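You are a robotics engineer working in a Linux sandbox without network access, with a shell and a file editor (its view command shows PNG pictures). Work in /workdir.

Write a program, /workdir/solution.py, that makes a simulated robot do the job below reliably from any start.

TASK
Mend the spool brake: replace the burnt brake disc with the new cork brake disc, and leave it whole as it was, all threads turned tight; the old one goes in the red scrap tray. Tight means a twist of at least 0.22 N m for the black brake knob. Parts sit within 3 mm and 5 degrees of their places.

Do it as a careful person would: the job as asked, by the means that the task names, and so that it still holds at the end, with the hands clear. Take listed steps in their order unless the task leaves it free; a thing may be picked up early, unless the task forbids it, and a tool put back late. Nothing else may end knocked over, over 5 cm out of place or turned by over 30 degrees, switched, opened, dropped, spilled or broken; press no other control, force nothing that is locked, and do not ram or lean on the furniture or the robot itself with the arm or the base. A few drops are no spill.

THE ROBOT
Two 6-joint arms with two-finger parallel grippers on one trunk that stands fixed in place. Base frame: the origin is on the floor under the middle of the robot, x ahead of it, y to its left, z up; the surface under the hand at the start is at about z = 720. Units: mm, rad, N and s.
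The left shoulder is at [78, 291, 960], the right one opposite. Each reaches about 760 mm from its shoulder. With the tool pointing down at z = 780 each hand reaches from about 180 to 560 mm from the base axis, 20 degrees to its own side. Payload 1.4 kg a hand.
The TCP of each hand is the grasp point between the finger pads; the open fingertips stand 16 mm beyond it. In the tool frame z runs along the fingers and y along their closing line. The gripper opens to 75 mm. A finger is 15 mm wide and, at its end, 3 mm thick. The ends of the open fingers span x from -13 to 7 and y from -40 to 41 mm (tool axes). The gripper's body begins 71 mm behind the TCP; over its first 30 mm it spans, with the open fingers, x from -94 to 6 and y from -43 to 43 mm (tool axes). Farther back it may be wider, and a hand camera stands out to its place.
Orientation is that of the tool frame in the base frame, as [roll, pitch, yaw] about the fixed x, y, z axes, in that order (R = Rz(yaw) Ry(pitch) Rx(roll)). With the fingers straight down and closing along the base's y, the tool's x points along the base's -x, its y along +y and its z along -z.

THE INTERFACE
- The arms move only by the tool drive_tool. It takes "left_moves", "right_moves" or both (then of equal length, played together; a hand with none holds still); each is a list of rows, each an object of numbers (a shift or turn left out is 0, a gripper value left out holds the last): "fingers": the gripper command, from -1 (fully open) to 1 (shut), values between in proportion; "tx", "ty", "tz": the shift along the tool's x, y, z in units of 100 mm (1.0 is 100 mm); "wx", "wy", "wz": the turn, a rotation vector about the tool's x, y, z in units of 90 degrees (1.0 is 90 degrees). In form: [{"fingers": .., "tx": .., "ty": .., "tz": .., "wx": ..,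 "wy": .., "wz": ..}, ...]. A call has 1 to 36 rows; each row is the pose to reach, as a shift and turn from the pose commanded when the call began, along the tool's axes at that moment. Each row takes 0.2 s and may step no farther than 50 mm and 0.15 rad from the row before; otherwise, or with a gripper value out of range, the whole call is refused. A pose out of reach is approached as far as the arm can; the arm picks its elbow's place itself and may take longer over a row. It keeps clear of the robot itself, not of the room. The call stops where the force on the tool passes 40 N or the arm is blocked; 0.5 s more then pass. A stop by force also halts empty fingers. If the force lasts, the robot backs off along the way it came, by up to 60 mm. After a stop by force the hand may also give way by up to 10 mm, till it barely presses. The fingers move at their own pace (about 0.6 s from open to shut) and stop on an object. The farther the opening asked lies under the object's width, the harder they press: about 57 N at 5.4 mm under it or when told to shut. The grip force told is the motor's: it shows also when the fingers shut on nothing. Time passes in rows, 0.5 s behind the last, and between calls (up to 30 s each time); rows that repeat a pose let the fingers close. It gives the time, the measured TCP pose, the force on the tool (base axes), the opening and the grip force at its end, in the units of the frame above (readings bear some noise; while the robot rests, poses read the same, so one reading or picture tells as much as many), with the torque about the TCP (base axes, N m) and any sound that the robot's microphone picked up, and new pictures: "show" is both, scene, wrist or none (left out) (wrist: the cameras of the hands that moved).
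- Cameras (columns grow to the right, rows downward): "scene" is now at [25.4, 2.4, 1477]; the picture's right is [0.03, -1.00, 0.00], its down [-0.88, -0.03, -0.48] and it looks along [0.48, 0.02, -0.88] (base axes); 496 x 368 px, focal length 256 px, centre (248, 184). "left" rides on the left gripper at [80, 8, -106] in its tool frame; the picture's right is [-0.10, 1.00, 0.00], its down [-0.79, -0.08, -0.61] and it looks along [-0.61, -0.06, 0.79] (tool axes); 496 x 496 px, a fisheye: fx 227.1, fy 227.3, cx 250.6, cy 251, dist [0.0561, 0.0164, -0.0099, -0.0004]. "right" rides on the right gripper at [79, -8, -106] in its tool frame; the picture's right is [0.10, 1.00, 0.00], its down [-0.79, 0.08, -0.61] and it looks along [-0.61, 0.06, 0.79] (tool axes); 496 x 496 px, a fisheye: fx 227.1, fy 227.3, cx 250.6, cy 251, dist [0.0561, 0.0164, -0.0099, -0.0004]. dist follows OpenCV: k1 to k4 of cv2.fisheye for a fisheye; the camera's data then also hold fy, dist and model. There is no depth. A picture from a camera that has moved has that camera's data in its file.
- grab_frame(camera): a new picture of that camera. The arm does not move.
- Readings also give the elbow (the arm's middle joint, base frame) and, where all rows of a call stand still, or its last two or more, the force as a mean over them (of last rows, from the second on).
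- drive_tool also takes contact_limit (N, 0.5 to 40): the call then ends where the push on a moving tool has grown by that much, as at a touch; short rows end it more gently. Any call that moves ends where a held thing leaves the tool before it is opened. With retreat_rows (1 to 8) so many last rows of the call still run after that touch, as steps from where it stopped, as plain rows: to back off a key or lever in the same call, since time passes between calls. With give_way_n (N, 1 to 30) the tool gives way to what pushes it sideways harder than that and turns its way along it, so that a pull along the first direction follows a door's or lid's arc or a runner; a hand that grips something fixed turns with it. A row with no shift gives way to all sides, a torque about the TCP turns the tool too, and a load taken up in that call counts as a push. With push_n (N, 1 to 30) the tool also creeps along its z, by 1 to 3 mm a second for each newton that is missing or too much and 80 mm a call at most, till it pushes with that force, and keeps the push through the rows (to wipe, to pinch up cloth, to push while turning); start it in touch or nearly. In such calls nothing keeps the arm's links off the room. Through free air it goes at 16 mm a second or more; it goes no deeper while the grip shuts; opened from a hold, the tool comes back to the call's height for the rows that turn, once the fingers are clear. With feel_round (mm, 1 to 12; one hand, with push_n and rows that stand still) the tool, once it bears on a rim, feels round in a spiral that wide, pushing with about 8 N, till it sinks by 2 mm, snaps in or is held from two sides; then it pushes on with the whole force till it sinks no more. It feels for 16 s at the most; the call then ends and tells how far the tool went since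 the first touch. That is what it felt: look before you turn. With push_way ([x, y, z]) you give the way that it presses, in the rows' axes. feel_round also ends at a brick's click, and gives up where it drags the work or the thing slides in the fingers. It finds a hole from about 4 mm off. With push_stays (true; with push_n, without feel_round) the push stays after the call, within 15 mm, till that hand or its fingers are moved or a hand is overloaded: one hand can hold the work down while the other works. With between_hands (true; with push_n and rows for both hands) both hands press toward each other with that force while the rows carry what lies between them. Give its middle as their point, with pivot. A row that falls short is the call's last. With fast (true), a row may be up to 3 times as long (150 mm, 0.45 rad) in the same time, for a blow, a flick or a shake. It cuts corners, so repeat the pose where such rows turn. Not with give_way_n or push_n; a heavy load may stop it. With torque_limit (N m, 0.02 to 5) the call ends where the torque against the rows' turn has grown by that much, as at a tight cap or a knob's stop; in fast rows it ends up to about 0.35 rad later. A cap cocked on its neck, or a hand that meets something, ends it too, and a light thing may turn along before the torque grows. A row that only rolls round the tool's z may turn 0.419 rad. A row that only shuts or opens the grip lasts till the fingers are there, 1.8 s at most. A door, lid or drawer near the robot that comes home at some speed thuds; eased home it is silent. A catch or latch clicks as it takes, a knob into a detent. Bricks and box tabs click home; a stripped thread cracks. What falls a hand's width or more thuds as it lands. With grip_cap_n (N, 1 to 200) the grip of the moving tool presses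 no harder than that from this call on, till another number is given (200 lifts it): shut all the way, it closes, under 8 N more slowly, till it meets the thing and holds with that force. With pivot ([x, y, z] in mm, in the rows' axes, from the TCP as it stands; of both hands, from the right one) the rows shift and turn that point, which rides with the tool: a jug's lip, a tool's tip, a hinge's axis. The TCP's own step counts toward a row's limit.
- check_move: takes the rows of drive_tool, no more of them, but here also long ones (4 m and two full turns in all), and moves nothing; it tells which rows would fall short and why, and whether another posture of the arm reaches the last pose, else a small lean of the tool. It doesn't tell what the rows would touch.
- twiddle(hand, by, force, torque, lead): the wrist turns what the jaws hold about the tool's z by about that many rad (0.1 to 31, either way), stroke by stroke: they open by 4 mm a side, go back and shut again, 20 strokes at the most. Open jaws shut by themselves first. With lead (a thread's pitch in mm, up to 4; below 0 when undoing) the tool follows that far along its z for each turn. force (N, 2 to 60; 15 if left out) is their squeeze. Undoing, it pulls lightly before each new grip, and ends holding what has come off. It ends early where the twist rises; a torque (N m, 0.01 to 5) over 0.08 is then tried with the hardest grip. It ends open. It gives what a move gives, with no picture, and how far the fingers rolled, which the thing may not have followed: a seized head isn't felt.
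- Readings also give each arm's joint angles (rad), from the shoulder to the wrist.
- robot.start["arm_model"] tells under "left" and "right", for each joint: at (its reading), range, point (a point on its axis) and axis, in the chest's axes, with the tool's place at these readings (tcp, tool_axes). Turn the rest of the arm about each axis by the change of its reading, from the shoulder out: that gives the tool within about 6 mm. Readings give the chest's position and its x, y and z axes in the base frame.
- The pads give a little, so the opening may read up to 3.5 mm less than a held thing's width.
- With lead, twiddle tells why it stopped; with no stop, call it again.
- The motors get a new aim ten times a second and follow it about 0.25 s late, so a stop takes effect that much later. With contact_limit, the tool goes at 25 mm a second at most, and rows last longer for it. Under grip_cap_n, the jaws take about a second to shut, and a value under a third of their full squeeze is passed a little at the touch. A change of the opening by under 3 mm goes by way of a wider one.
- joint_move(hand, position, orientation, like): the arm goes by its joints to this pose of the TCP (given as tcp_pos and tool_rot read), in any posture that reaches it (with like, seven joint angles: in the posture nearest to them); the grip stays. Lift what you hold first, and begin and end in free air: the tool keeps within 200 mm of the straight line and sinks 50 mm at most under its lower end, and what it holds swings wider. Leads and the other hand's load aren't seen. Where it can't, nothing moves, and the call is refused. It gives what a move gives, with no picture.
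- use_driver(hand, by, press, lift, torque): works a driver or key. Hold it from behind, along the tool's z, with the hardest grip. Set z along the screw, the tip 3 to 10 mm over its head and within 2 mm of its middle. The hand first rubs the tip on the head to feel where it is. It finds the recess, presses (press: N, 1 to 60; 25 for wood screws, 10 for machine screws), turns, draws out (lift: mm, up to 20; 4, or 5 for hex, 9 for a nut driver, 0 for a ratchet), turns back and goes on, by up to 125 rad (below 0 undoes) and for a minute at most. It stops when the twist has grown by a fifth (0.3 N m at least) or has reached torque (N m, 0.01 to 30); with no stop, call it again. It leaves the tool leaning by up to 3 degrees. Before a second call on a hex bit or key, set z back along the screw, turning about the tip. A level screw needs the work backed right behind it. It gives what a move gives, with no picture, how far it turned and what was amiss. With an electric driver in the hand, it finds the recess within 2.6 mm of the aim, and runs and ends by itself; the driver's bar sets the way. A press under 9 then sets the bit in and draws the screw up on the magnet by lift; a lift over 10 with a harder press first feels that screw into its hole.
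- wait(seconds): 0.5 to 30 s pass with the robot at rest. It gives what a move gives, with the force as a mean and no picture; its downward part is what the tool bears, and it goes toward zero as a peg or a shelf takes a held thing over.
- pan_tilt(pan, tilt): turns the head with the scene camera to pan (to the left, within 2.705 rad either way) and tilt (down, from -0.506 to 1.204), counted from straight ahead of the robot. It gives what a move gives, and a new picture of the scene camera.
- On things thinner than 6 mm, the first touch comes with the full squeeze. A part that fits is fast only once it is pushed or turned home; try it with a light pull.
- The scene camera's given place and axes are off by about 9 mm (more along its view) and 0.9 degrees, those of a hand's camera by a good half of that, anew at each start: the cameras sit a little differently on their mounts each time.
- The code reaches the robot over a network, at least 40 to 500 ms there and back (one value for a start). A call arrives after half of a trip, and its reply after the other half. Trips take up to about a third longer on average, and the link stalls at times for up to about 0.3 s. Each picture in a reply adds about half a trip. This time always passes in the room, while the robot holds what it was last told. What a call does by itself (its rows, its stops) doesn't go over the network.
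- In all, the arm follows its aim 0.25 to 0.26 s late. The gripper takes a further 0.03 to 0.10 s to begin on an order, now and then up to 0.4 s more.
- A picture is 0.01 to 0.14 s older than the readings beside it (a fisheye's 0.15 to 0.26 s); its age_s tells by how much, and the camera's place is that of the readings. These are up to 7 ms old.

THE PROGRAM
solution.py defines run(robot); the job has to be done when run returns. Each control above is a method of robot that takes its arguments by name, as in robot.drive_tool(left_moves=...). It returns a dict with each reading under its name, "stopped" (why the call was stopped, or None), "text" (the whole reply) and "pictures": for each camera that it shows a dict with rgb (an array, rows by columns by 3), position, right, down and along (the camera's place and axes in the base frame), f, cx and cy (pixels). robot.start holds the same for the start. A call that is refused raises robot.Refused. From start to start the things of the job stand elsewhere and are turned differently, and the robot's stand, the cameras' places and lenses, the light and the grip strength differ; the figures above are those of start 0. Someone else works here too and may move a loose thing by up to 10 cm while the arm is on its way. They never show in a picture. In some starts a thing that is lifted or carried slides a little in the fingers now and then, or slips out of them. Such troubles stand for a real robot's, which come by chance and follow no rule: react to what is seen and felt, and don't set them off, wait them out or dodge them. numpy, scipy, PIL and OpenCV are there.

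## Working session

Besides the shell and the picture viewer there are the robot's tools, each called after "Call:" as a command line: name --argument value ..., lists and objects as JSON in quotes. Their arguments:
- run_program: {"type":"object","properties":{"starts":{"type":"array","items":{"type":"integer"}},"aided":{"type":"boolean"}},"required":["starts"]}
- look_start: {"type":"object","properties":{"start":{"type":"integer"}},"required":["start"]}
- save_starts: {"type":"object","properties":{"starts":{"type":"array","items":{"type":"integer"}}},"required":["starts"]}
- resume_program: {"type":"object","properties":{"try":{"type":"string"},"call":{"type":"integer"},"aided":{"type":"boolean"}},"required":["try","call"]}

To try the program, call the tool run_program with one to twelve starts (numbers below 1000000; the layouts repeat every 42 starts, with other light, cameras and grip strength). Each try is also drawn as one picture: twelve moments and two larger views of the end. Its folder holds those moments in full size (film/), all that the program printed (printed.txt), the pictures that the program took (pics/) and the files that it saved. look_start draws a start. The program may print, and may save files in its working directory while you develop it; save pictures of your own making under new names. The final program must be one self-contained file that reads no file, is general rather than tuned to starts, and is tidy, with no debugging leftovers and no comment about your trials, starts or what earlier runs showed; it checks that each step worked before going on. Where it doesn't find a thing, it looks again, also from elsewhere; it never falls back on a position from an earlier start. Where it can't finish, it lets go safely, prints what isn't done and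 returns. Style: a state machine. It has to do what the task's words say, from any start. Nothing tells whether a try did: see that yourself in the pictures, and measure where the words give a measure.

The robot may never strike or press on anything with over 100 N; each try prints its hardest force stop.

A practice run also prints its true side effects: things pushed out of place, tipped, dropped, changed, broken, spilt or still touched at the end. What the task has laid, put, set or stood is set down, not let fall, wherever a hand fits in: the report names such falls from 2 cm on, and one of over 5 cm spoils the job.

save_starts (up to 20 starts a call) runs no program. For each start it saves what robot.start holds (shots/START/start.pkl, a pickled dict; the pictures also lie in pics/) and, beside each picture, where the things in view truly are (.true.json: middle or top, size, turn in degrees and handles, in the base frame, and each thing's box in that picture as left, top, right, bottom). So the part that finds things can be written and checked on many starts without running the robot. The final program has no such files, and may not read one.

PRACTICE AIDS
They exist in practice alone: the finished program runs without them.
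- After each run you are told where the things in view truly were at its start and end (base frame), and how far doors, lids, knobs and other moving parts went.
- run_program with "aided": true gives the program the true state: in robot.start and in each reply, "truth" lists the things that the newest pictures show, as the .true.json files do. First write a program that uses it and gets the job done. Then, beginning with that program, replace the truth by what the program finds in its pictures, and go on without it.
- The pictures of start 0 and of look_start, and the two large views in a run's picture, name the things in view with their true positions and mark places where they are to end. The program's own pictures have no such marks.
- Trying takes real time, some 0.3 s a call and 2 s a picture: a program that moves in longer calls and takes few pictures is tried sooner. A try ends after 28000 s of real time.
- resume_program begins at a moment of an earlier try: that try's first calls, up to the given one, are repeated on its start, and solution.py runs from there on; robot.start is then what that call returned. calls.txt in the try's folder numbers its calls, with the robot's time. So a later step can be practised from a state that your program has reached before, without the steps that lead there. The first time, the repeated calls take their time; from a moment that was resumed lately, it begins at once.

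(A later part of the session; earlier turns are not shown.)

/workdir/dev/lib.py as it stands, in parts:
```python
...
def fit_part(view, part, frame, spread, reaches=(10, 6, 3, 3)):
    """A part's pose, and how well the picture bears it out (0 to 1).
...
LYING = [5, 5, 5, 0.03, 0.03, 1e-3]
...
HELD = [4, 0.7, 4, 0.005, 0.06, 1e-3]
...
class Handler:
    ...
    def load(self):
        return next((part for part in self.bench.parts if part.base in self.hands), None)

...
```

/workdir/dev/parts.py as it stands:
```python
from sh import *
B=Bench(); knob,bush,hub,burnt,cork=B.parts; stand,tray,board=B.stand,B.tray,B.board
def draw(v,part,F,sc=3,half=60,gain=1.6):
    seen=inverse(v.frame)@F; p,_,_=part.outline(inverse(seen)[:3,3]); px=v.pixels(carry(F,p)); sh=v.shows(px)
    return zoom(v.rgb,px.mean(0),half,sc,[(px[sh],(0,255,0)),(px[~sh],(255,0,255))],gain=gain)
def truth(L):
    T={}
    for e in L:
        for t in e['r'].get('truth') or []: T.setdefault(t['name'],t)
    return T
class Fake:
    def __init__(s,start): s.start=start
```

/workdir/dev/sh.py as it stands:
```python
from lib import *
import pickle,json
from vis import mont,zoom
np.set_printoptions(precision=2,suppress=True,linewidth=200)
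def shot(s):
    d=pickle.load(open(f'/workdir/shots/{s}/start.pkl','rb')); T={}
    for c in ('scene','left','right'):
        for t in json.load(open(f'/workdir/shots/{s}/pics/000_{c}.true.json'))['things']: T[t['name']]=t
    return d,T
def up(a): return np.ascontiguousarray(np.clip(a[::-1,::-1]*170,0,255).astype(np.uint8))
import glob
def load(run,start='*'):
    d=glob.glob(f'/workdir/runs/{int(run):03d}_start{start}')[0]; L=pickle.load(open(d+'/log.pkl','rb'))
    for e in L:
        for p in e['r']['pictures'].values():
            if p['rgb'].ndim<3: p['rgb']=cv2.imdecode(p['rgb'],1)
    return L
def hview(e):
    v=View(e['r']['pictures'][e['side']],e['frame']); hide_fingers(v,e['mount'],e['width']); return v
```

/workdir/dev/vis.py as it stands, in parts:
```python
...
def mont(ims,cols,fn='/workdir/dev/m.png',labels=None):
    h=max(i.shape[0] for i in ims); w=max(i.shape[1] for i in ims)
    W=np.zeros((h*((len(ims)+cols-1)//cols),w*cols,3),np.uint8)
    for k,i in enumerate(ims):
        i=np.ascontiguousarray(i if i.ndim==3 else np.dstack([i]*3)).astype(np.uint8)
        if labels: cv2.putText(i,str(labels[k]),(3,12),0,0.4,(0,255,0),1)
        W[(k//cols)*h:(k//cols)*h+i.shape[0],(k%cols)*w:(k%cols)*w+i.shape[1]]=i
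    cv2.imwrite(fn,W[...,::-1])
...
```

```bash
cd /workdir; sed -n '/scrap_burnt/,$p' runs/014_start51/out.txt | cut -c1-150 | grep -v "stroke [1-9] \|stroke 1[0-8]" | head -150
```

```text
 89  321 STATE scrap_burnt_disc
 91  333  route burnt disc right lean -8.0 cost 8 veer 12 to [ 276.9 -305.1] off [ 17.3 -15.8   2.4] [-4.8  1.   1.4] mount True
 92  337   home miss [-0.6  0.3  1.9] F [0.4 0.1 1.8] lag [ 0.8 -2.7 -3.3]
 93  339   home miss [-0.4  0.2 -0.7] F [0.4 0.1 0.9] lag [ 0.8 -2.7 -4.1]
 95  344    load burnt disc q1.00 w 54.3 [ 0.3  0.2 13.5] -5.6 at [ -0.1  -1.7 100.2] TRUE [-1, -1, 99] t0 y-65
 96  348    load burnt disc q1.00 w 54.3 [ 0.3  0.1 14.3] -7.2 at [  37.7 -227.7   51.9] TRUE [26, -210, 55] t3 y-127
 99  355   let go burnt disc TRUE [7, -225, 4] t0 y-129
 99  355    part burnt disc q1.00 [  18.6 -246.2    1.4] slant 2.2 TRUE [7, -225, 4] t0 y-129
 99  355 STATE fit_cork_disc
101  364    part cork disc q1.00 [ 35.3 296.1  15.4] slant 2.9 TRUE [27, 280, 22] t0 y-101
101  364  route cork disc left lean 0.0 cost 17 veer 0 to [253. -77.] off [15.  20.3 -4.8] [3.3 1.5 1.4] mount True
102  367    part cork disc q0.92 [ 34.3 294.9  15.2] slant 2.8 TRUE [27, 280, 22] t0 y-101
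102  367   home miss [ 0.7 -0.6  0.6] F [-0.1  0.5 -0.7] lag [-0.1 -0.6 -1.2]
103  369    part cork disc q0.94 [ 33.8 293.9  15.9] slant 3.3 TRUE [27, 280, 22] t0 y-101
103  369   home miss [-1.5 -0.3 -0.6] F [ 0.  -1.4  0.4] lag [-1.1  0.2 -2.5]
105  372    load cork disc q0.54 w 53.7 [ 1.5  0.  15. ] 0.0 at [ 32.2 294.5  46. ] TRUE [24, 281, 52] t0 y-101
106  376    load cork disc q0.76 w 53.7 [ 4.6  0.4 14.3] -3.7 at [  0.1   3.2 104.4] TRUE [1, -2, 103] t0 y-144
107  378    load cork disc q0.78 w 53.7 [ 5.1  0.5 13.5] -3.4 at [-0.3  0.3 88.9] TRUE [2, -4, 86] t4 y-145
108  380    load cork disc q0.76 w 53.7 [ 5.1  0.5 13.4] -3.5 at [ 0.1  1.6 86.8] TRUE [1, -1, 83] t4 y-145
109  382    load cork disc q0.78 w 53.7 [ 5.2  0.5 13.5] -3.4 at [-0.  -1.2 90.5] TRUE [1, -4, 87] t4 y-145
110  384    load cork disc q0.76 w 53.7 [ 4.9  0.4 13.8] -3.6 at [ 0.6 -1.5 89.7] TRUE [1, -4, 86] t4 y-144
111  385    load cork disc q0.74 w 53.7 [ 5.2  0.4 13.3] -3.1 at [-2.4  2.6 84.6] TRUE [-2, 0, 81] t5 y-145
111  385   home miss [ 3.4 -2.1  4.5] F [ 1.  -0.9 -0.1] lag [ 0.7 -1.5  2.8]
111  385 TROUBLE the cork disc does not line up with the spindle
111  385 STATE recover
112  387 STATE fit_cork_disc
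113  389    load cork disc q0.76 w 53.6 [ 4.9  0.4 13.8] -3.5 at [-1.1  0.5 97.9] TRUE [0, -2, 95] t4 y-145
114  391    load cork disc q0.80 w 53.6 [ 5.3  0.6 13.3] -3.1 at [ 0.6 -0.1 93.7] TRUE [2, -3, 90] t3 y-145
115  393    load cork disc q0.76 w 53.6 [ 5.   0.4 13.7] -3.4 at [ 0.1 -0.  88.8] TRUE [2, -2, 85] t4 y-144
115  393   home miss [ 0.3 -0.   0.3] F [-1.7  0.9 -0.6] lag [ 0.5 -0.4 -1.8]
116  395    load cork disc q0.76 w 53.6 [ 5.4  0.4 12.8] -2.9 at [-0.6  1.7 70.5] TRUE [1, -1, 66] t4 y-144
116  395   home miss [ 0.8 -1.8  0.6] F [-1.9  2.9  0.9] lag [ 1.  -1.8 -0.4]
117  397    load cork disc q0.53 w 53.6 [-0.1  0.8 25.7] -1.6 at [ 0.6 -3.1 21. ] TRUE [0, -1, 31] t4 y-144
118  400    load cork disc q0.57 w 53.6 [ 0.7  0.8 21.8] -4.2 at [ 0.5 -1.6 25.8] TRUE [0, 0, 30] t2 y-144
119  401    load cork disc q0.43 w 53.6 [ 0.7  0.8 21.8] -4.2 at [ 0.2  0.2 35.2] TRUE [0, 0, 41] t4 y-144
119  401 TROUBLE the cork disc does not show in the hand
119  401 STATE recover
120  404 STATE fit_cork_disc
121  406    load cork disc q0.64 w 53.6 [ 3.4 -0.4 15.1] -2.2 at [ -4.    0.8 106.6] TRUE [-4, -4, 106] t5 y-133
122  408    load cork disc q0.70 w 53.6 [ 3.3 -0.4 15.8] -4.8 at [ 0.4  1.  86.1] TRUE [2, 1, 85] t4 y-132
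123  410    load cork disc q0.72 w 53.6 [ 4.1 -0.4 14.1] -1.5 at [ 0.9 -0.9 96.5] TRUE [4, -3, 94] t4 y-132
124  412    load cork disc q0.70 w 53.6 [ 3.1 -0.4 16. ] -5.3 at [-0.1  1.6 80.9] TRUE [1, 2, 79] t4 y-132
125  414    load cork disc q0.74 w 53.6 [ 3.8 -0.5 14.7] -2.3 at [ 0.9 -1.5 95.8] TRUE [3, -4, 94] t5 y-132
126  416    load cork disc q0.72 w 53.6 [ 3.  -0.3 16.1] -5.5 at [-0.   1.  83.2] TRUE [1, 1, 82] t4 y-132
126  416   home miss [ 0.9 -2.1  6.3] F [ 1.2 -2.2 -0.4] lag [-0.1 -1.3  2.8]
127  418    load cork disc q0.52 w 53.6 [ 3.1 -0.4 16. ] -5.9 at [ 0.  -1.4 75.8] TRUE [1, -3, 75] t5 y-132
128  419    load cork disc q0.52 w 53.6 [ 4.  -0.1 14.6] -5.3 at [-1.4  0.1 71.7] TRUE [0, -2, 70] t7 y-132
128  419   home miss [ 1.1  0.8 -1.1] F [-1.9  2.4  0.7] lag [ 1.2  0.6 -1.3]
129  422    load cork disc q0.64 w 53.6 [ 5.6  0.5 13.4] 5.4 at [-1.7  0.9 34.3] TRUE [0, 0, 31] t7 y-132
130  424    load cork disc q0.51 w 53.6 [ 5.6  0.5 13.4] 5.4 at [-1.6  0.3 24.9] TRUE [0, 0, 20] t4 y-132
130  424 TROUBLE the cork disc does not show in the hand
130  424 STATE recover
131  426 STATE fit_cork_disc
132  428    load cork disc q0.68 w 53.6 [ 4.7  0.4 14.3] -2.8 at [ 0.8  0.6 97. ] TRUE [2, 0, 92] t4 y-144
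133  430    load cork disc q0.76 w 53.6 [ 5.1  0.6 13.7] -3.4 at [ 0.3 -0.9 94. ] TRUE [3, -5, 92] t2 y-144
134  432    load cork disc q0.76 w 53.6 [ 4.7  0.4 14.1] -3.8 at [-0.9 -0.4 87.8] TRUE [0, -4, 86] t4 y-144
134  432   home miss [0.5 1.1 0.5] F [-0.6  1.3 -0.5] lag [ 0.1 -0.3 -0.4]
135  434    load cork disc q0.78 w 53.6 [ 4.7  0.2 14. ] -3.8 at [-0.2 -1.2 74.9] TRUE [0, -3, 72] t4 y-144
136  436    load cork disc q0.80 w 53.6 [ 4.8  0.2 13.7] -3.9 at [-1.   0.6 69.8] TRUE [0, -2, 67] t5 y-144
136  436   home miss [ 1.4 -0.8  0.9] F [0.4 0.1 0.4] lag [ 1.1  0.3 -2.7]
137  439    load cork disc q0.53 w 53.6 [ 4.8  0.2 13.7] -3.9 at [-1.3  1.6 30. ] TRUE [0, -1, 27] t5 y-144
137  439 TROUBLE the cork disc does not show in the hand
137  439 STATE recover
138  441 STATE fit_cork_disc
139  443    load cork disc q0.76 w 53.6 [ 4.9  0.4 14. ] -3.6 at [ 0.5  1.6 96.8] TRUE [2, -1, 93] t5 y-155
140  445    load cork disc q0.76 w 53.6 [ 5.   0.4 14. ] -3.6 at [ 0.5 -0.6 91.9] TRUE [0, -4, 89] t5 y-156
141  447    load cork disc q0.76 w 53.6 [ 5.   0.4 13.9] -3.6 at [ 0.2  0.  91.3] TRUE [0, -4, 88] t5 y-156
142  449    load cork disc q0.78 w 53.6 [ 5.1  0.5 13.8] -3.6 at [ 0.  -0.8 89.2] TRUE [-1, -4, 86] t4 y-156
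142  449   home miss [-0.2  0.  -0.2] F [1.7 0.4 0. ] lag [-0.9 -0.  -1.2]
143  451    load cork disc q0.82 w 53.6 [ 5.3  0.4 13.1] -3.1 at [ 0.1  1.1 73.4] TRUE [-1, -3, 70] t5 y-156
143  451   home miss [ 0.8  0.4 -2.3] F [-1.5  4.4 -0.1] lag [-1.2 -0.9 -2.9]
144  454    load cork disc q0.49 w 53.6 [ 5.3  0.4 13.1] -3.1 at [-0.3  1.2 30.2] TRUE [0, -1, 27] t5 y-156
144  454 TROUBLE the cork disc does not show in the hand
144  454 STATE recover
145  456 STATE fit_cork_disc
146  458    load cork disc q0.76 w 53.6 [ 5.1  0.5 13.7] -3.3 at [-0.2 -0.  97.5] TRUE [-2, -4, 94] t4 y-145
147  460    load cork disc q0.73 w 53.6 [ 4.8  0.5 14.2] -4.2 at [ 0.4 -1.4 95.4] TRUE [1, -4, 93] t3 y-144
148  462    load cork disc q0.76 w 53.6 [ 4.6  0.3 14.3] -3.9 at [-1.4  1.9 84.9] TRUE [-1, -1, 82] t5 y-144
149  464    load cork disc q0.76 w 53.6 [ 4.8  0.4 14. ] -3.8 at [ 0.3  0.2 87.4] TRUE [1, -2, 84] t5 y-144
150  465    load cork disc q0.76 w 53.6 [ 5.1  0.5 13.6] -3.5 at [ 0.6 -0.1 88.6] TRUE [1, -2, 85] t5 y-144
150  465   home miss [-0.2 -0.2  1. ] F [ 2.  -5.2  0.2] lag [ 0.4 -0.6  2.8]
151  468    load cork disc q0.74 w 53.6 [ 4.8  0.3 13.9] -3.7 at [-0.  -0.8 73.8] TRUE [2, -3, 71] t4 y-144
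151  468   home miss [-1.   0.2 -3.2] F [-2.3  3.7  0.2] lag [ 0.3 -0.3 -0.4]
152  470    load cork disc q0.45 w 53.6 [ 4.   0.4 12.3] -8.1 at [-1.5 -0.6 34.8] TRUE [0, 0, 31] t5 y-144
153  472    load cork disc q0.62 w 53.6 [-0.4  0.9 21.5] -8.1 at [ 0.9  0.7 19.7] TRUE [0, 0, 25] t9 y-144
154  474    load cork disc q0.58 w 53.6 [-0.7  1.  22.1] -8.8 at [ 1.3 -1.8 20.2] TRUE [0, 0, 26] t9 y-144
155  476    load cork disc q0.57 w 53.6 [ 0.7  0.6 19.7] -8.3 at [ 0.3 -0.6 30.8] TRUE [0, 0, 35] t9 y-144
155  476   home miss [-1.   0.5 -1. ] F [ 1.  -0.3 -0.7] lag [ 0.9 -0.8  8. ]
156  478    load cork disc q0.56 w 53.6 [ 1.5  0.4 18.3] -7.3 at [ 0.  -0.3 32.3] TRUE [0, 0, 35] t9 y-144
157  481    load cork disc q0.58 w 53.6 [-0.8  1.  21.4] -9.4 at [ 2.2 -2.1 15.2] TRUE [0, 0, 21] t8 y-144
158  482    load cork disc q0.64 w 53.6 [-0.1  1.  20.8] -7.0 at [ 1.5 -0.3 16.4] TRUE [0, 0, 21] t9 y-144
158  482   home miss [-1.6  1.6  1.7] F [-1.2  2.2  1.2] lag [-1.8  1.3 -3.1]
160  486   let go cork disc TRUE [0, 0, 18] t0 y-144
160  486   seated cork disc True q0.75 TRUE [0, 0, 18] t0 y-144
160  486 STATE fit_hub
162  499    part hub q1.00 [145.5  38.9   2.1] slant 1.1 TRUE [136, 40, 0] t0 y-47
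162  499  route hub right lean 0.0 cost 4 veer 0 to [253. -77.] off [ 19.6 -17.8   1.6] [-4.8  0.9  1.4] mount True
163  501    part hub q1.00 [146.6  36.8   1.8] slant 1.2 TRUE [136, 40, 0] t0 y-47
164  503    part hub q1.00 [146.6  36.7   2. ] slant 1.3 TRUE [136, 40, 0] t0 y-47
164  503   home miss [-0.  -0.1  1.3] F [0.6 0.7 0.4] lag [ 2.1 -2.6 -3.2]
165  505    part hub q1.00 [144.4  37.6   1.9] slant 1.3 TRUE [136, 40, 0] t0 y-47
166  506    part hub q1.00 [144.9  38.4   2.5] slant 1.4 TRUE [136, 40, 0] t0 y-47
167  508    part hub q1.00 [144.3  38.7   2.9] slant 1.4 TRUE [136, 40, 0] t0 y-47
168  510    part hub q1.00 [144.5  39.3   3.1] slant 1.1 TRUE [136, 40, 0] t0 y-47
168  510   home miss [-0.1  0.6  0.9] F [ 1.5  0.9 -0.3] lag [1.4 0.1 1.4]
170  513    load hub q1.00 w 48.9 [ 1.1  0.1 29.8] 0.4 at [144.   38.4  32.8] TRUE [135, 40, 30] t0 y-47
171  516    load hub q1.00 w 48.9 [ 1.2  0.1 29.7] 0.3 at [ -0.8   0.2 100.3] TRUE [-5, 0, 98] t1 y-36
172  518    load hub q1.00 w 48.9 [ 1.1  0.1 29.8] 0.2 at [-1.9  0.2 90.4] TRUE [-2, 3, 90] t1 y-36
173  520    load hub q0.98 w 48.9 [ 1.1  0.1 29.8] -0.2 at [ 1.6  1.4 89.3] TRUE [2, 5, 89] t2 y-36
174  522    load hub q0.98 w 48.9 [ 1.1  0.1 29.8] -0.1 at [ 1.1  1.3 89. ] TRUE [1, 4, 88] t3 y-36
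174  522   home miss [-0.7  0.1 -0.1] F [ 0.1 -0.1 -0.5] lag [-0.  -2.9 -1. ]
175  524    load hub q1.00 w 48.9 [ 1.1  0.1 29.8] 0.2 at [-1.1 -1.2 71.4] TRUE [-1, 3, 71] t3 y-36
175  524   home miss [ 0.2 -1.1 -0.5] F [ 0.5  0.4 -1. ] lag [ 1.  -1.8 -1.4]
176  526    load hub q1.00 w 48.9 [ 1.2  0.1 29.8] 0.7 at [ 0.9 -1.2 47.4] TRUE [0, 0, 48] t3 y-36
177  528    load hub q1.00 w 48.9 [ 1.   0.1 29.8] 0.0 at [ 0.4 -1.6 38.4] TRUE [0, 0, 38] t2 y-35
177  528   home miss [-0.5  0.3 -1.7] F [ 0.6 -0.1  8.4] lag [  0.1   0.3 -15.2]
178  530    load hub q0.94 w 48.9 [ 1.   0.3 29.2] -0.2 at [ 0.5 -0.2 24.5] TRUE [0, -1, 24] t0 y-36
178  530   home miss [-0.5 -0.7 -0.3] F [ 0.2 -0.9  9.2] lag [ -0.5   0.8 -14. ]
180  533   let go hub TRUE [0, 0, 24] t0 y-35
180  533   seated hub True q1.00 TRUE [0, 0, 24] t0 y-35
180  533 STATE fit_bush
181  537    part bush q1.00 [200.7 -56.4   2.3] slant 1.6 TRUE [188, -47, 0] t0 y-91
181  537  route bush right lean 13.0 cost 1 veer 0 to [253. -77.] off [ 16.7 -17.8  -0.2] [-5.1  1.2  1.4] mount True
182  540    part bush q1.00 [199.8 -56.2   1.9] slant 1.6 TRUE [188, -47, 0] t0 y-91
182  540   home miss [1.2 1.5 1.7] F [-0.7 -0.6 -0.2] lag [ 2.2 -2.3 -3.4]
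183  541    part bush q1.00 [198.9 -55.4   2.2] slant 1.9 TRUE [188, -47, 0] t0 y-91
184  543    part bush q1.00 [198.1 -53.7   2.6] slant 1.8 TRUE [188, -47, 0] t0 y-91
185  544    part bush q1.00 [198.2 -53.4   2.4] slant 2.2 TRUE [188, -47, 0] t0 y-91
186  546    part bush q1.00 [198.4 -53.2   2.9] slant 1.8 TRUE [188, -47, 0] t0 y-91
186  546   home miss [1.7 0.7 2.8] F [ 0.6 -0.5  0. ] lag [ 2.  -0.4  1.8]
188  550    load bush q1.00 w 30.4 [ 1.   0.  21.2] 12.3 at [198.2 -52.5  35.4] TRUE [187, -46, 33] t0 y-91
189  553    load bush q1.00 w 30.4 [ 1.1 -0.  21.4] 11.4 at [ -1.7   1.1 100.7] TRUE [-4, -1, 97] t0 y-65
190  555    load bush q1.00 w 30.4 [ 1.6 -0.  20.6] 12.1 at [-2.2 -1.7 90.4] TRUE [-3, 0, 90] t1 y-64
191  556    load bush q1.00 w 30.4 [ 1.3  0.  21.1] 11.6 at [ 1.6  2.  89.5] TRUE [2, 2, 90] t0 y-64
192  558    load bush q1.00 w 30.4 [ 1.5  0.  20.9] 11.8 at [ 0.3 -0.3 89. ] TRUE [1, 0, 89] t1 y-64
192  558   home miss [-0.6  0.  -0.1] F [-0.6 -0.7  0.8] lag [ 1.8 -1.4 -1.3]
193  560    load bush q1.00 w 30.4 [ 3.7 -0.2 18.1] 12.7 at [-0.6 -1.4 75.1] TRUE [1, 0, 73] t1 y-64
194  562    load bush q1.00 w 30.4 [ 3.4 -0.2 18.5] 12.0 at [-0.1 -0.6 70.5] TRUE [2, 1, 69] t0 y-65
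194  562   home miss [-0.2  0.6  0.7] F [-0.2 -0.7  1.4] lag [ 1.  -1.5 -3.1]
195  563    load bush q1.00 w 30.4 [ 3.2 -0.2 18.8] 11.7 at [-0.1 -0.5 68.4] TRUE [1, 1, 68] t0 y-65
196  565    load bush q1.00 w 30.4 [ 3.4 -0.2 18.5] 12.5 at [-1.2 -1.1 67.5] TRUE [1, 0, 67] t1 y-65
197  567    load bush q0.94 w 30.4 [ 2.4 -0.  19. ] 13.0 at [-0.6 -1.  61.5] TRUE [0, 0, 60] t0 y-65
197  567   home miss [ 0.3  0.7 -1. ] F [-1.3 -2.2 15.2] lag [  3.2   1.9 -15.8]
199  570   let go bush TRUE [0, 0, 60] t0 y-65
199  570   seated bush True q1.00 TRUE [0, 0, 60] t0 y-65
199  570 STATE start_knob
200  574    part knob q0.93 [119.  -95.2  -1.4] slant 0.9 TRUE [111, -85, 0] t0 y-148
200  574  route knob right lean 13.0 cost 1 veer 0 to [253. -77.] off [ 14.1 -17.9  -4.1] [-5.2  1.1  1.2] mount True
201  576    part knob q0.93 [119.  -94.6  -2.1] slant 1.0 TRUE [111, -85, 0] t0 y-148
201  576   home miss [-0.7  1.5 -0.4] F [0.2 0.1 0. ] lag [-0.5 -3.  -3.8]
```

```bash
cd /workdir; sed -n '/STATE start_knob/,$p' runs/014_start51/out.txt | cut -c1-150 | tail -n +7; for s in 42 64 75; do echo == $s; grep -n "TROUBLE\|STATE\|stopped\|text:" runs/014_start$s/out.txt | cut -d: -f2- | cut -c1-140 | tr '\n' ';' | sed 's/  */ /g; s/STATE //g'; echo; done
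```

```text
203  580    part knob q0.87 [118.5 -91.4  -1.1] slant 2.2 TRUE [111, -85, 0] t0 y-148
204  582    part knob q0.89 [118.5 -90.9  -0.9] slant 2.1 TRUE [111, -85, 0] t0 y-148
205  583    part knob q0.89 [118.1 -91.2  -0.7] slant 1.9 TRUE [111, -85, 0] t0 y-148
205  583   home miss [-0.5 -0.4 -0.3] F [-0.2 -0.9 -1. ] lag [2.3 0.9 0.3]
207  587    load knob q0.95 w 41.8 [ 4.5 -0.3 27.4] 10.5 at [118.2 -90.2  29.9] TRUE [109, -84, 32] t0 y-148
208  590    load knob q0.93 w 41.8 [ 4.6 -0.4 27.2] 10.9 at [ -1.1   2.6 101.3] TRUE [-1, 1, 103] t4 y-122
209  594    load knob q0.90 w 41.8 [ 3.7 -0.6 28.2] 7.6 at [ 2.4  0.8 95.4] TRUE [5, -2, 97] t4 y-77
210  598    load knob q0.88 w 41.8 [ 4.2 -0.4 27.6] 8.9 at [-3.6  0.3 90.3] TRUE [-8, 0, 91] t4 y-120
211  601    load knob q0.90 w 41.8 [ 4.2 -0.5 27.8] 9.9 at [ 0.6 -0.5 92.3] TRUE [-2, 2, 93] t4 y-166
213  606    load knob q0.88 w 41.7 [ 4.7 -0.6 27.5] 9.8 at [-2.4 -1.8 86.1] TRUE [2, -5, 88] t5 y-76
214  608    load knob q0.85 w 41.7 [ 3.5 -0.7 28.4] 7.0 at [ 3.1  2.8 84.6] TRUE [3, -1, 86] t4 y-77
215  610    load knob q0.76 w 41.7 [ 6.  -1.1 26.1] 9.8 at [-1.7 -3.6 86.6] TRUE [-3, -2, 88] t7 y-76
216  611    load knob q0.83 w 41.7 [ 2.9 -0.7 28.6] 5.4 at [-0.3  5.7 84.6] TRUE [-2, 4, 86] t5 y-75
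217  613    load knob q0.83 w 41.7 [ 3.3 -0.6 28.7] 7.2 at [-1.  -2.  83.5] TRUE [-1, -4, 87] t8 y-76
217  613   home miss [0.  1.7 0.3] F [-0.5 -2.   0.4] lag [ 2.5 -0.9 -1.6]
218  615    load knob q0.80 w 41.7 [ 3.8 -0.6 28.2] 7.4 at [ 1.4 -0.4 80. ] TRUE [1, -2, 82] t8 y-76
218  615 pressed 0 [0.  1.7 0.3] [ 1.3 -0.7 80.4] [-0.9  0.4  4.3]
219  619    load knob q0.81 w 41.7 [ 3.2 -0.3 28.6] 7.1 at [ 7.7  2.6 80.9] TRUE [1, 6, 82] t7 y-166
219  619 turned [ 1.8  6.3 79.6] [-0.8 -0.4  5.6] [-3.  2.  3.]
223  626    load knob q0.84 w 41.7 [ 2.9 -0.7 29.1] 6.1 at [-0.2  0.7 88.4] TRUE [4, -5, 92] t6 y-78
224  628    load knob q0.88 w 41.7 [ 4.8 -0.4 27. ] 10.8 at [ 0.1 -2.4 85.9] TRUE [1, -4, 87] t7 y-77
225  629    load knob q0.80 w 41.7 [ 4.1 -1.  27.9] 7.3 at [-0.9 -0.  82.4] TRUE [-3, -1, 82] t4 y-76
226  631    load knob q0.83 w 41.7 [ 4.2 -0.5 27.8] 9.2 at [ 0.3 -0.1 85.9] TRUE [1, -2, 88] t6 y-76
227  633    load knob q0.80 w 41.7 [ 5.1 -0.6 26.9] 9.9 at [ 1.5 -0.9 85.8] TRUE [0, -1, 86] t5 y-76
227  633   home miss [-0.9  0.6 -0.3] F [ 1.1  0.2 -0.6] lag [-0.6 -1.1 -1.7]
228  635    load knob q0.73 w 41.7 [ 5.7 -1.  25.9] 9.8 at [ 0.4 -0.6 81.7] TRUE [0, 0, 82] t4 y-76
228  635 pressed 1 [-0.9  0.6 -0.3] [ 0.9 -0.2 82. ] [0.9 0.2 6.7]
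229  639    load knob q0.86 w 41.7 [ 5.3 -0.4 26.1] 11.9 at [ 6.1 -3.7 81.6] TRUE [0, 0, 82] t4 y-166
229  639 turned [-0.2 -0.2 81.8] [-2.8 -4.4  6.6] [ 0. -6.  5.]
233  646    load knob q0.74 w 41.7 [ 6.  -0.4 25.4] 11.1 at [-2.  -0.5 86.9] TRUE [1, -3, 85] t1 y-77
234  648    load knob q0.81 w 41.7 [ 6.  -0.7 25.6] 11.0 at [-0.  -1.9 83.9] TRUE [1, -3, 84] t2 y-77
235  650    load knob q0.66 w 41.7 [ 4.5 -0.6 27.1] 8.7 at [-0.8  2.2 83.4] TRUE [-1, 1, 84] t2 y-76
236  651    load knob q0.81 w 41.7 [ 5.4 -0.4 26.2] 10.3 at [ 0.3 -0.9 86. ] TRUE [0, 0, 87] t4 y-76
237  653    load knob q0.72 w 41.7 [ 8.2 -1.3 23.2] 11.7 at [ 1.4 -3.5 86.3] TRUE [-2, 0, 83] t3 y-76
237  653   home miss [ 0.2  2.2 -0.7] F [ 0.3  2.2 -0.9] lag [ 1.4 -1.3 -0.5]
238  656    load knob q0.69 w 41.7 [ 6.4 -0.9 25.2] 10.8 at [ 0.4 -0.7 81.4] TRUE [0, 0, 81] t3 y-76
238  656 pressed 2 [ 0.2  2.2 -0.7] [ 1.2 -0.9 82.4] [-0.8 -0.6  7.5]
239  659    load knob q0.86 w 41.4 [ 5.1 -0.3 25.7] 11.0 at [ 4.5 -3.5 81.1] TRUE [0, 0, 80] t0 y-165
239  659 turned [-0.3 -1.  80.8] [-3.8 -5.6  3.9] [ 58. -29.   9.]
243  665   let go knob TRUE [0, 0, 80] t0 y-166
243  665 STATE tighten_knob
245  678  route knob left lean 13.0 cost 1 veer 0 to [253. -77.] off [13.1 19.1 -5.5] [3.2 1.4 1.2] mount True
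246  681   home miss [-0.3  1.8 -0.8] F [-0.4  2.   0.1] lag [ 0.4 -2.  -1.2]
248  684   home miss [0.7 0.5 1.5] F [ 0.5 -0.5 -0.1] lag [ 0.1  1.5 -2.5]
253  703 stroke 0 False None 41.6 [ 0.3  1.9 -1.8] [-20.   7.   5.]
255  711 stroke 1 False None 41.6 [ 2.6 -0.1  0.6] [ 7. 30.  2.]
257  718 stroke 2 False None 41.6 [-1.1  2.8 -0.3] [-27.  -7.   4.]
259  726 stroke 3 False None 41.6 [-0.3  2.8 -0.1] [-13.  15.   9.]
261  734 stroke 4 False None 41.6 [ 1.3 -1.1 -0.6] [1. 6. 8.]
263  742 stroke 5 False None 41.6 [-0.7  2.9 -0.9] [-17.  18.   9.]
265  749 stroke 6 False None 41.6 [0.2 0.6 0.4] [-5. 12. 10.]
267  757 stroke 7 False None 41.5 [ 0.1  2.1 -0.1] [-11.  17.   5.]
269  765 stroke 8 False None 41.7 [-0.8  1.4 -0.3] [-30.  -2.   5.]
271  773 stroke 9 False None 41.7 [-2.7  4.4  0. ] [-37.  -9.   4.]
273  780 stroke 10 False None 41.7 [ 0.2 -0.6 -0.2] [-7.  0.  7.]
275  788 stroke 11 False None 41.7 [-0.9  3.1  0.1] [-11.   9.   3.]
277  796 stroke 12 False None 41.7 [ 1.2 -0.3  0.6] [-8.  3.  6.]
279  804 stroke 13 False None 41.7 [-0.8  3.5 -0.1] [-19.  14.   3.]
281  812 stroke 14 False None 41.7 [ 1.  -0.1 -0.9] [-9.  9.  6.]
283  820 stroke 15 False None 41.7 [-0.1  1.2 -0.8] [ 1. 13.  0.]
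285  827 stroke 16 False None 41.7 [ 1.6 -0.3  0. ] [-33.  27.   4.]
287  835 stroke 17 False None 41.7 [-0.2  1.6 -0.5] [-9. 17.  6.]
289  843 stroke 18 False None 41.7 [ 1.9 -0.8 -1.7] [-27.  25.   6.]
291  851 stroke 19 False None 41.4 [ 0.2  0.3 -0.5] [26. 24.  9.]
293  863 stroke 20 True None 41.4 [-1.9  1.4  0.2] [-22. -16.   5.]
295  874 stroke 21 True None 41.4 [-1.6  3.  -1.1] [-41. -24.   7.]
297  885    stopped: stopped in row 15 (left hand): the torque grew by the amount asked; the commanded pose is now the measured one
297  885 stroke 22 True stopped in row 15 (left hand): the torque grew by the amount asked; the commanded pose is now the measured one 41.4 [-0.5 -0.6
298  886 hold [ 0.1 -0.8 -0.2] [ 3. -1.  0.] [-3.124, 0.283, 2.15]
300  888 hold [-1.4 -0.9 -0.3] [  5. -12.  19.] [-3.124, 0.283, 2.147]
302  891 hold [-1.5  0.9 -0.4] [ 11. -26.  32.] [-3.126, 0.282, 2.117]
304  893 hold [-1.6  0.8  0.5] [ 18. -30.  39.] [-3.128, 0.283, 2.084]
307  897   let go knob TRUE [0, 0, 72] t0 y-27
307  897   seated knob False q0.74 TRUE [0, 0, 72] t0 y-27
307  897 seated False
308  904 END
== 42
 0 0 survey; 3 7 search; 5 18 unscrew_knob; 61 239 park_knob; 65 250 park_bush; 75 276 park_hub; 80 290 stopped: stopped in row 11 (left hand): the held thing left the tool; the commanded pose is now the measured one; 80 290 TROUBLE stopped in row 11 (left hand): the held thing left the tool; the commanded pose is now the measured one; 80 290 recover; 82 293 search; 83 294 park_hub; 92 317 scrap_burnt_disc; 99 344 scrap_burnt_disc;103 353 fit_cork_disc;121 396 TROUBLE the cork disc does not show in the hand;121 396 recover;122 398 fit_cork_disc;133 419 TROUBLE the cork disc does not slide down the spindle;133 419 recover;134 422 fit_cork_disc;141 436 TROUBLE the cork disc does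 not slide down the spindle;141 436 recover;142 438 fit_cork_disc;150 453 TROUBLE the arm fell short;150 453 recover;154 460 TROUBLE the arm fell short;
== 64
 0 0 survey; 3 7 search; 5 17 unscrew_knob; 64 243 park_knob; 68 253 park_bush; 80 281 park_hub; 93 310 scrap_burnt_disc;103 335 fit_cork_disc;108 350 TROUBLE the cork disc is not where it was;108 350 recover;110 355 search;111 356 fit_cork_disc;114 364 TROUBLE the cork disc is not where it was;114 364 recover;116 368 search;117 370 fit_cork_disc;121 379 TROUBLE the cork disc is not where it was;121 379 recover;123 383 search;124 385 fit_cork_disc;129 397 TROUBLE the cork disc is not where it was;129 397 recover;131 401 search;132 403 fit_cork_disc;136 412 TROUBLE the cork disc is not where it was;136 412 recover;138 416 search;139 418 fit_cork_disc;145 430 TROUBLE the cork disc is not where it was;
== 75
 0 0 survey; 3 8 search; 5 18 unscrew_knob; 59 232 park_knob; 63 243 park_bush; 74 270 park_hub; 84 296 scrap_burnt_disc; 94 324 TROUBLE the burnt disc is not where it was; 94 324 recover; 96 328 search; 97 331 fit_cork_disc; 99 338 TROUBLE the cork disc is not where it was; 99 338 recover;101 342 search;102 345 fit_cork_disc;104 350 TROUBLE the cork disc is not where it was;104 350 recover;106 355 search;107 357 fit_cork_disc;109 363 TROUBLE the cork disc is not where it was;109 363 recover;111 367 search;112 369 fit_cork_disc;114 374 TROUBLE the cork disc is not where it was;114 374 recover;116 378 search;117 381 fit_cork_disc;119 386 TROUBLE the cork disc is not where it was;
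```

```bash
cd /workdir/dev; cat > b4.py <<'E'
from parts import *
ims=[];lab=[]
for s,items in ((64,(106,107,108,114)),(75,(98,99,104)),(51,(105,106,116,117,130,158)),(42,(112,121,133,141,150))):
    L=load(14,s)
    for i in items:
        e=L[i]
        if 'side' not in e: continue
        p=cork; v=hview(e); G=e['parts'][p.name]
        F,q=fit_part(v,p,G,LYING if e['width']>70 else HELD)
        ims.append(draw(v,p,F,sc=2,half=80,gain=1.2)); lab.append(f'{s} {i} q{q:.2f}')
mont(ims,6,labels=lab)
E
python b4.py
```

```text
(no output)
```

View /workdir/dev/m.png

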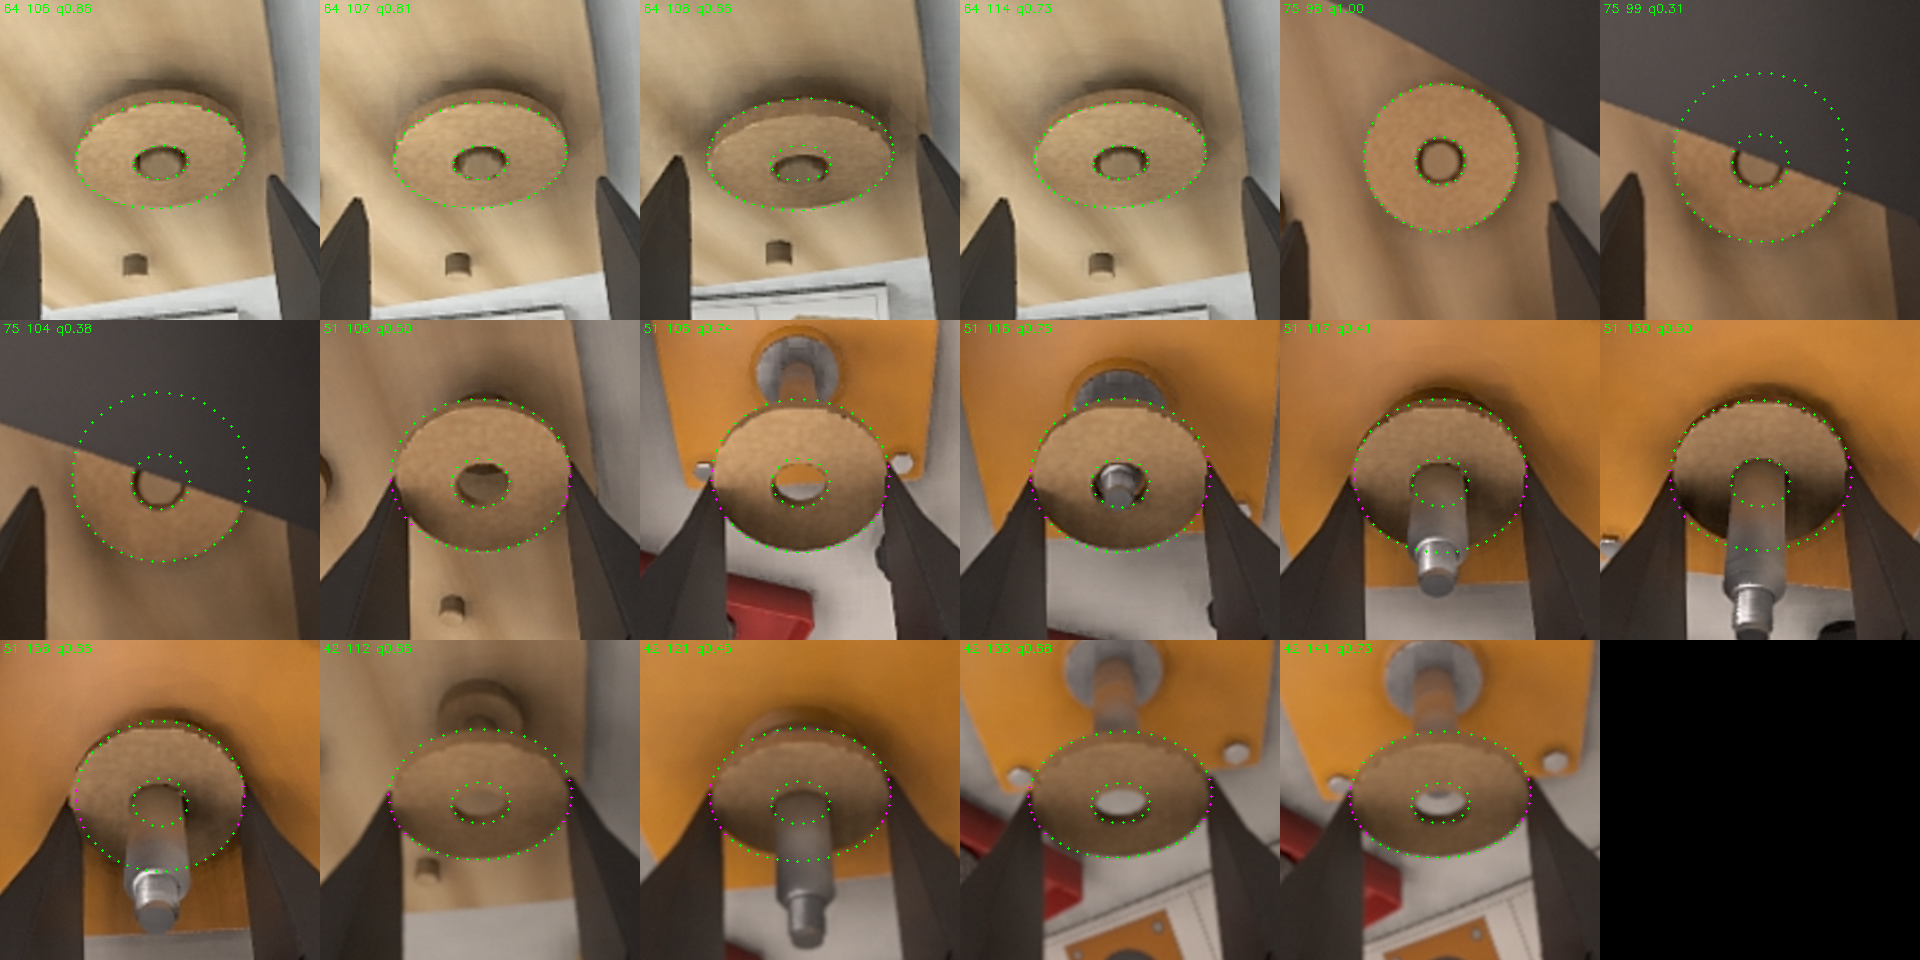

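```bash
cd /workdir/dev; cat > b4.py <<'E'
from parts import *
ims=[];lab=[]
for s,items in ((51,(61,205,207,208,216,228,237,239)),(42,(61,62)),(64,(64,)),(75,(60,))):
    L=load(14,s)
    for i in items:
        e=L[i]
        if 'side' not in e: continue
        p=knob; v=hview(e); G=e['parts'][p.name]
        F,q=fit_part(v,p,G,LYING if e['width']>70 else HELD)
        ims.append(draw(v,p,F,sc=4,half=58,gain=2.0)); lab.append(f'{s} {i} q{q:.2f}')
mont(ims,4,labels=lab)
E
python b4.py
```

```text
(no output)
```

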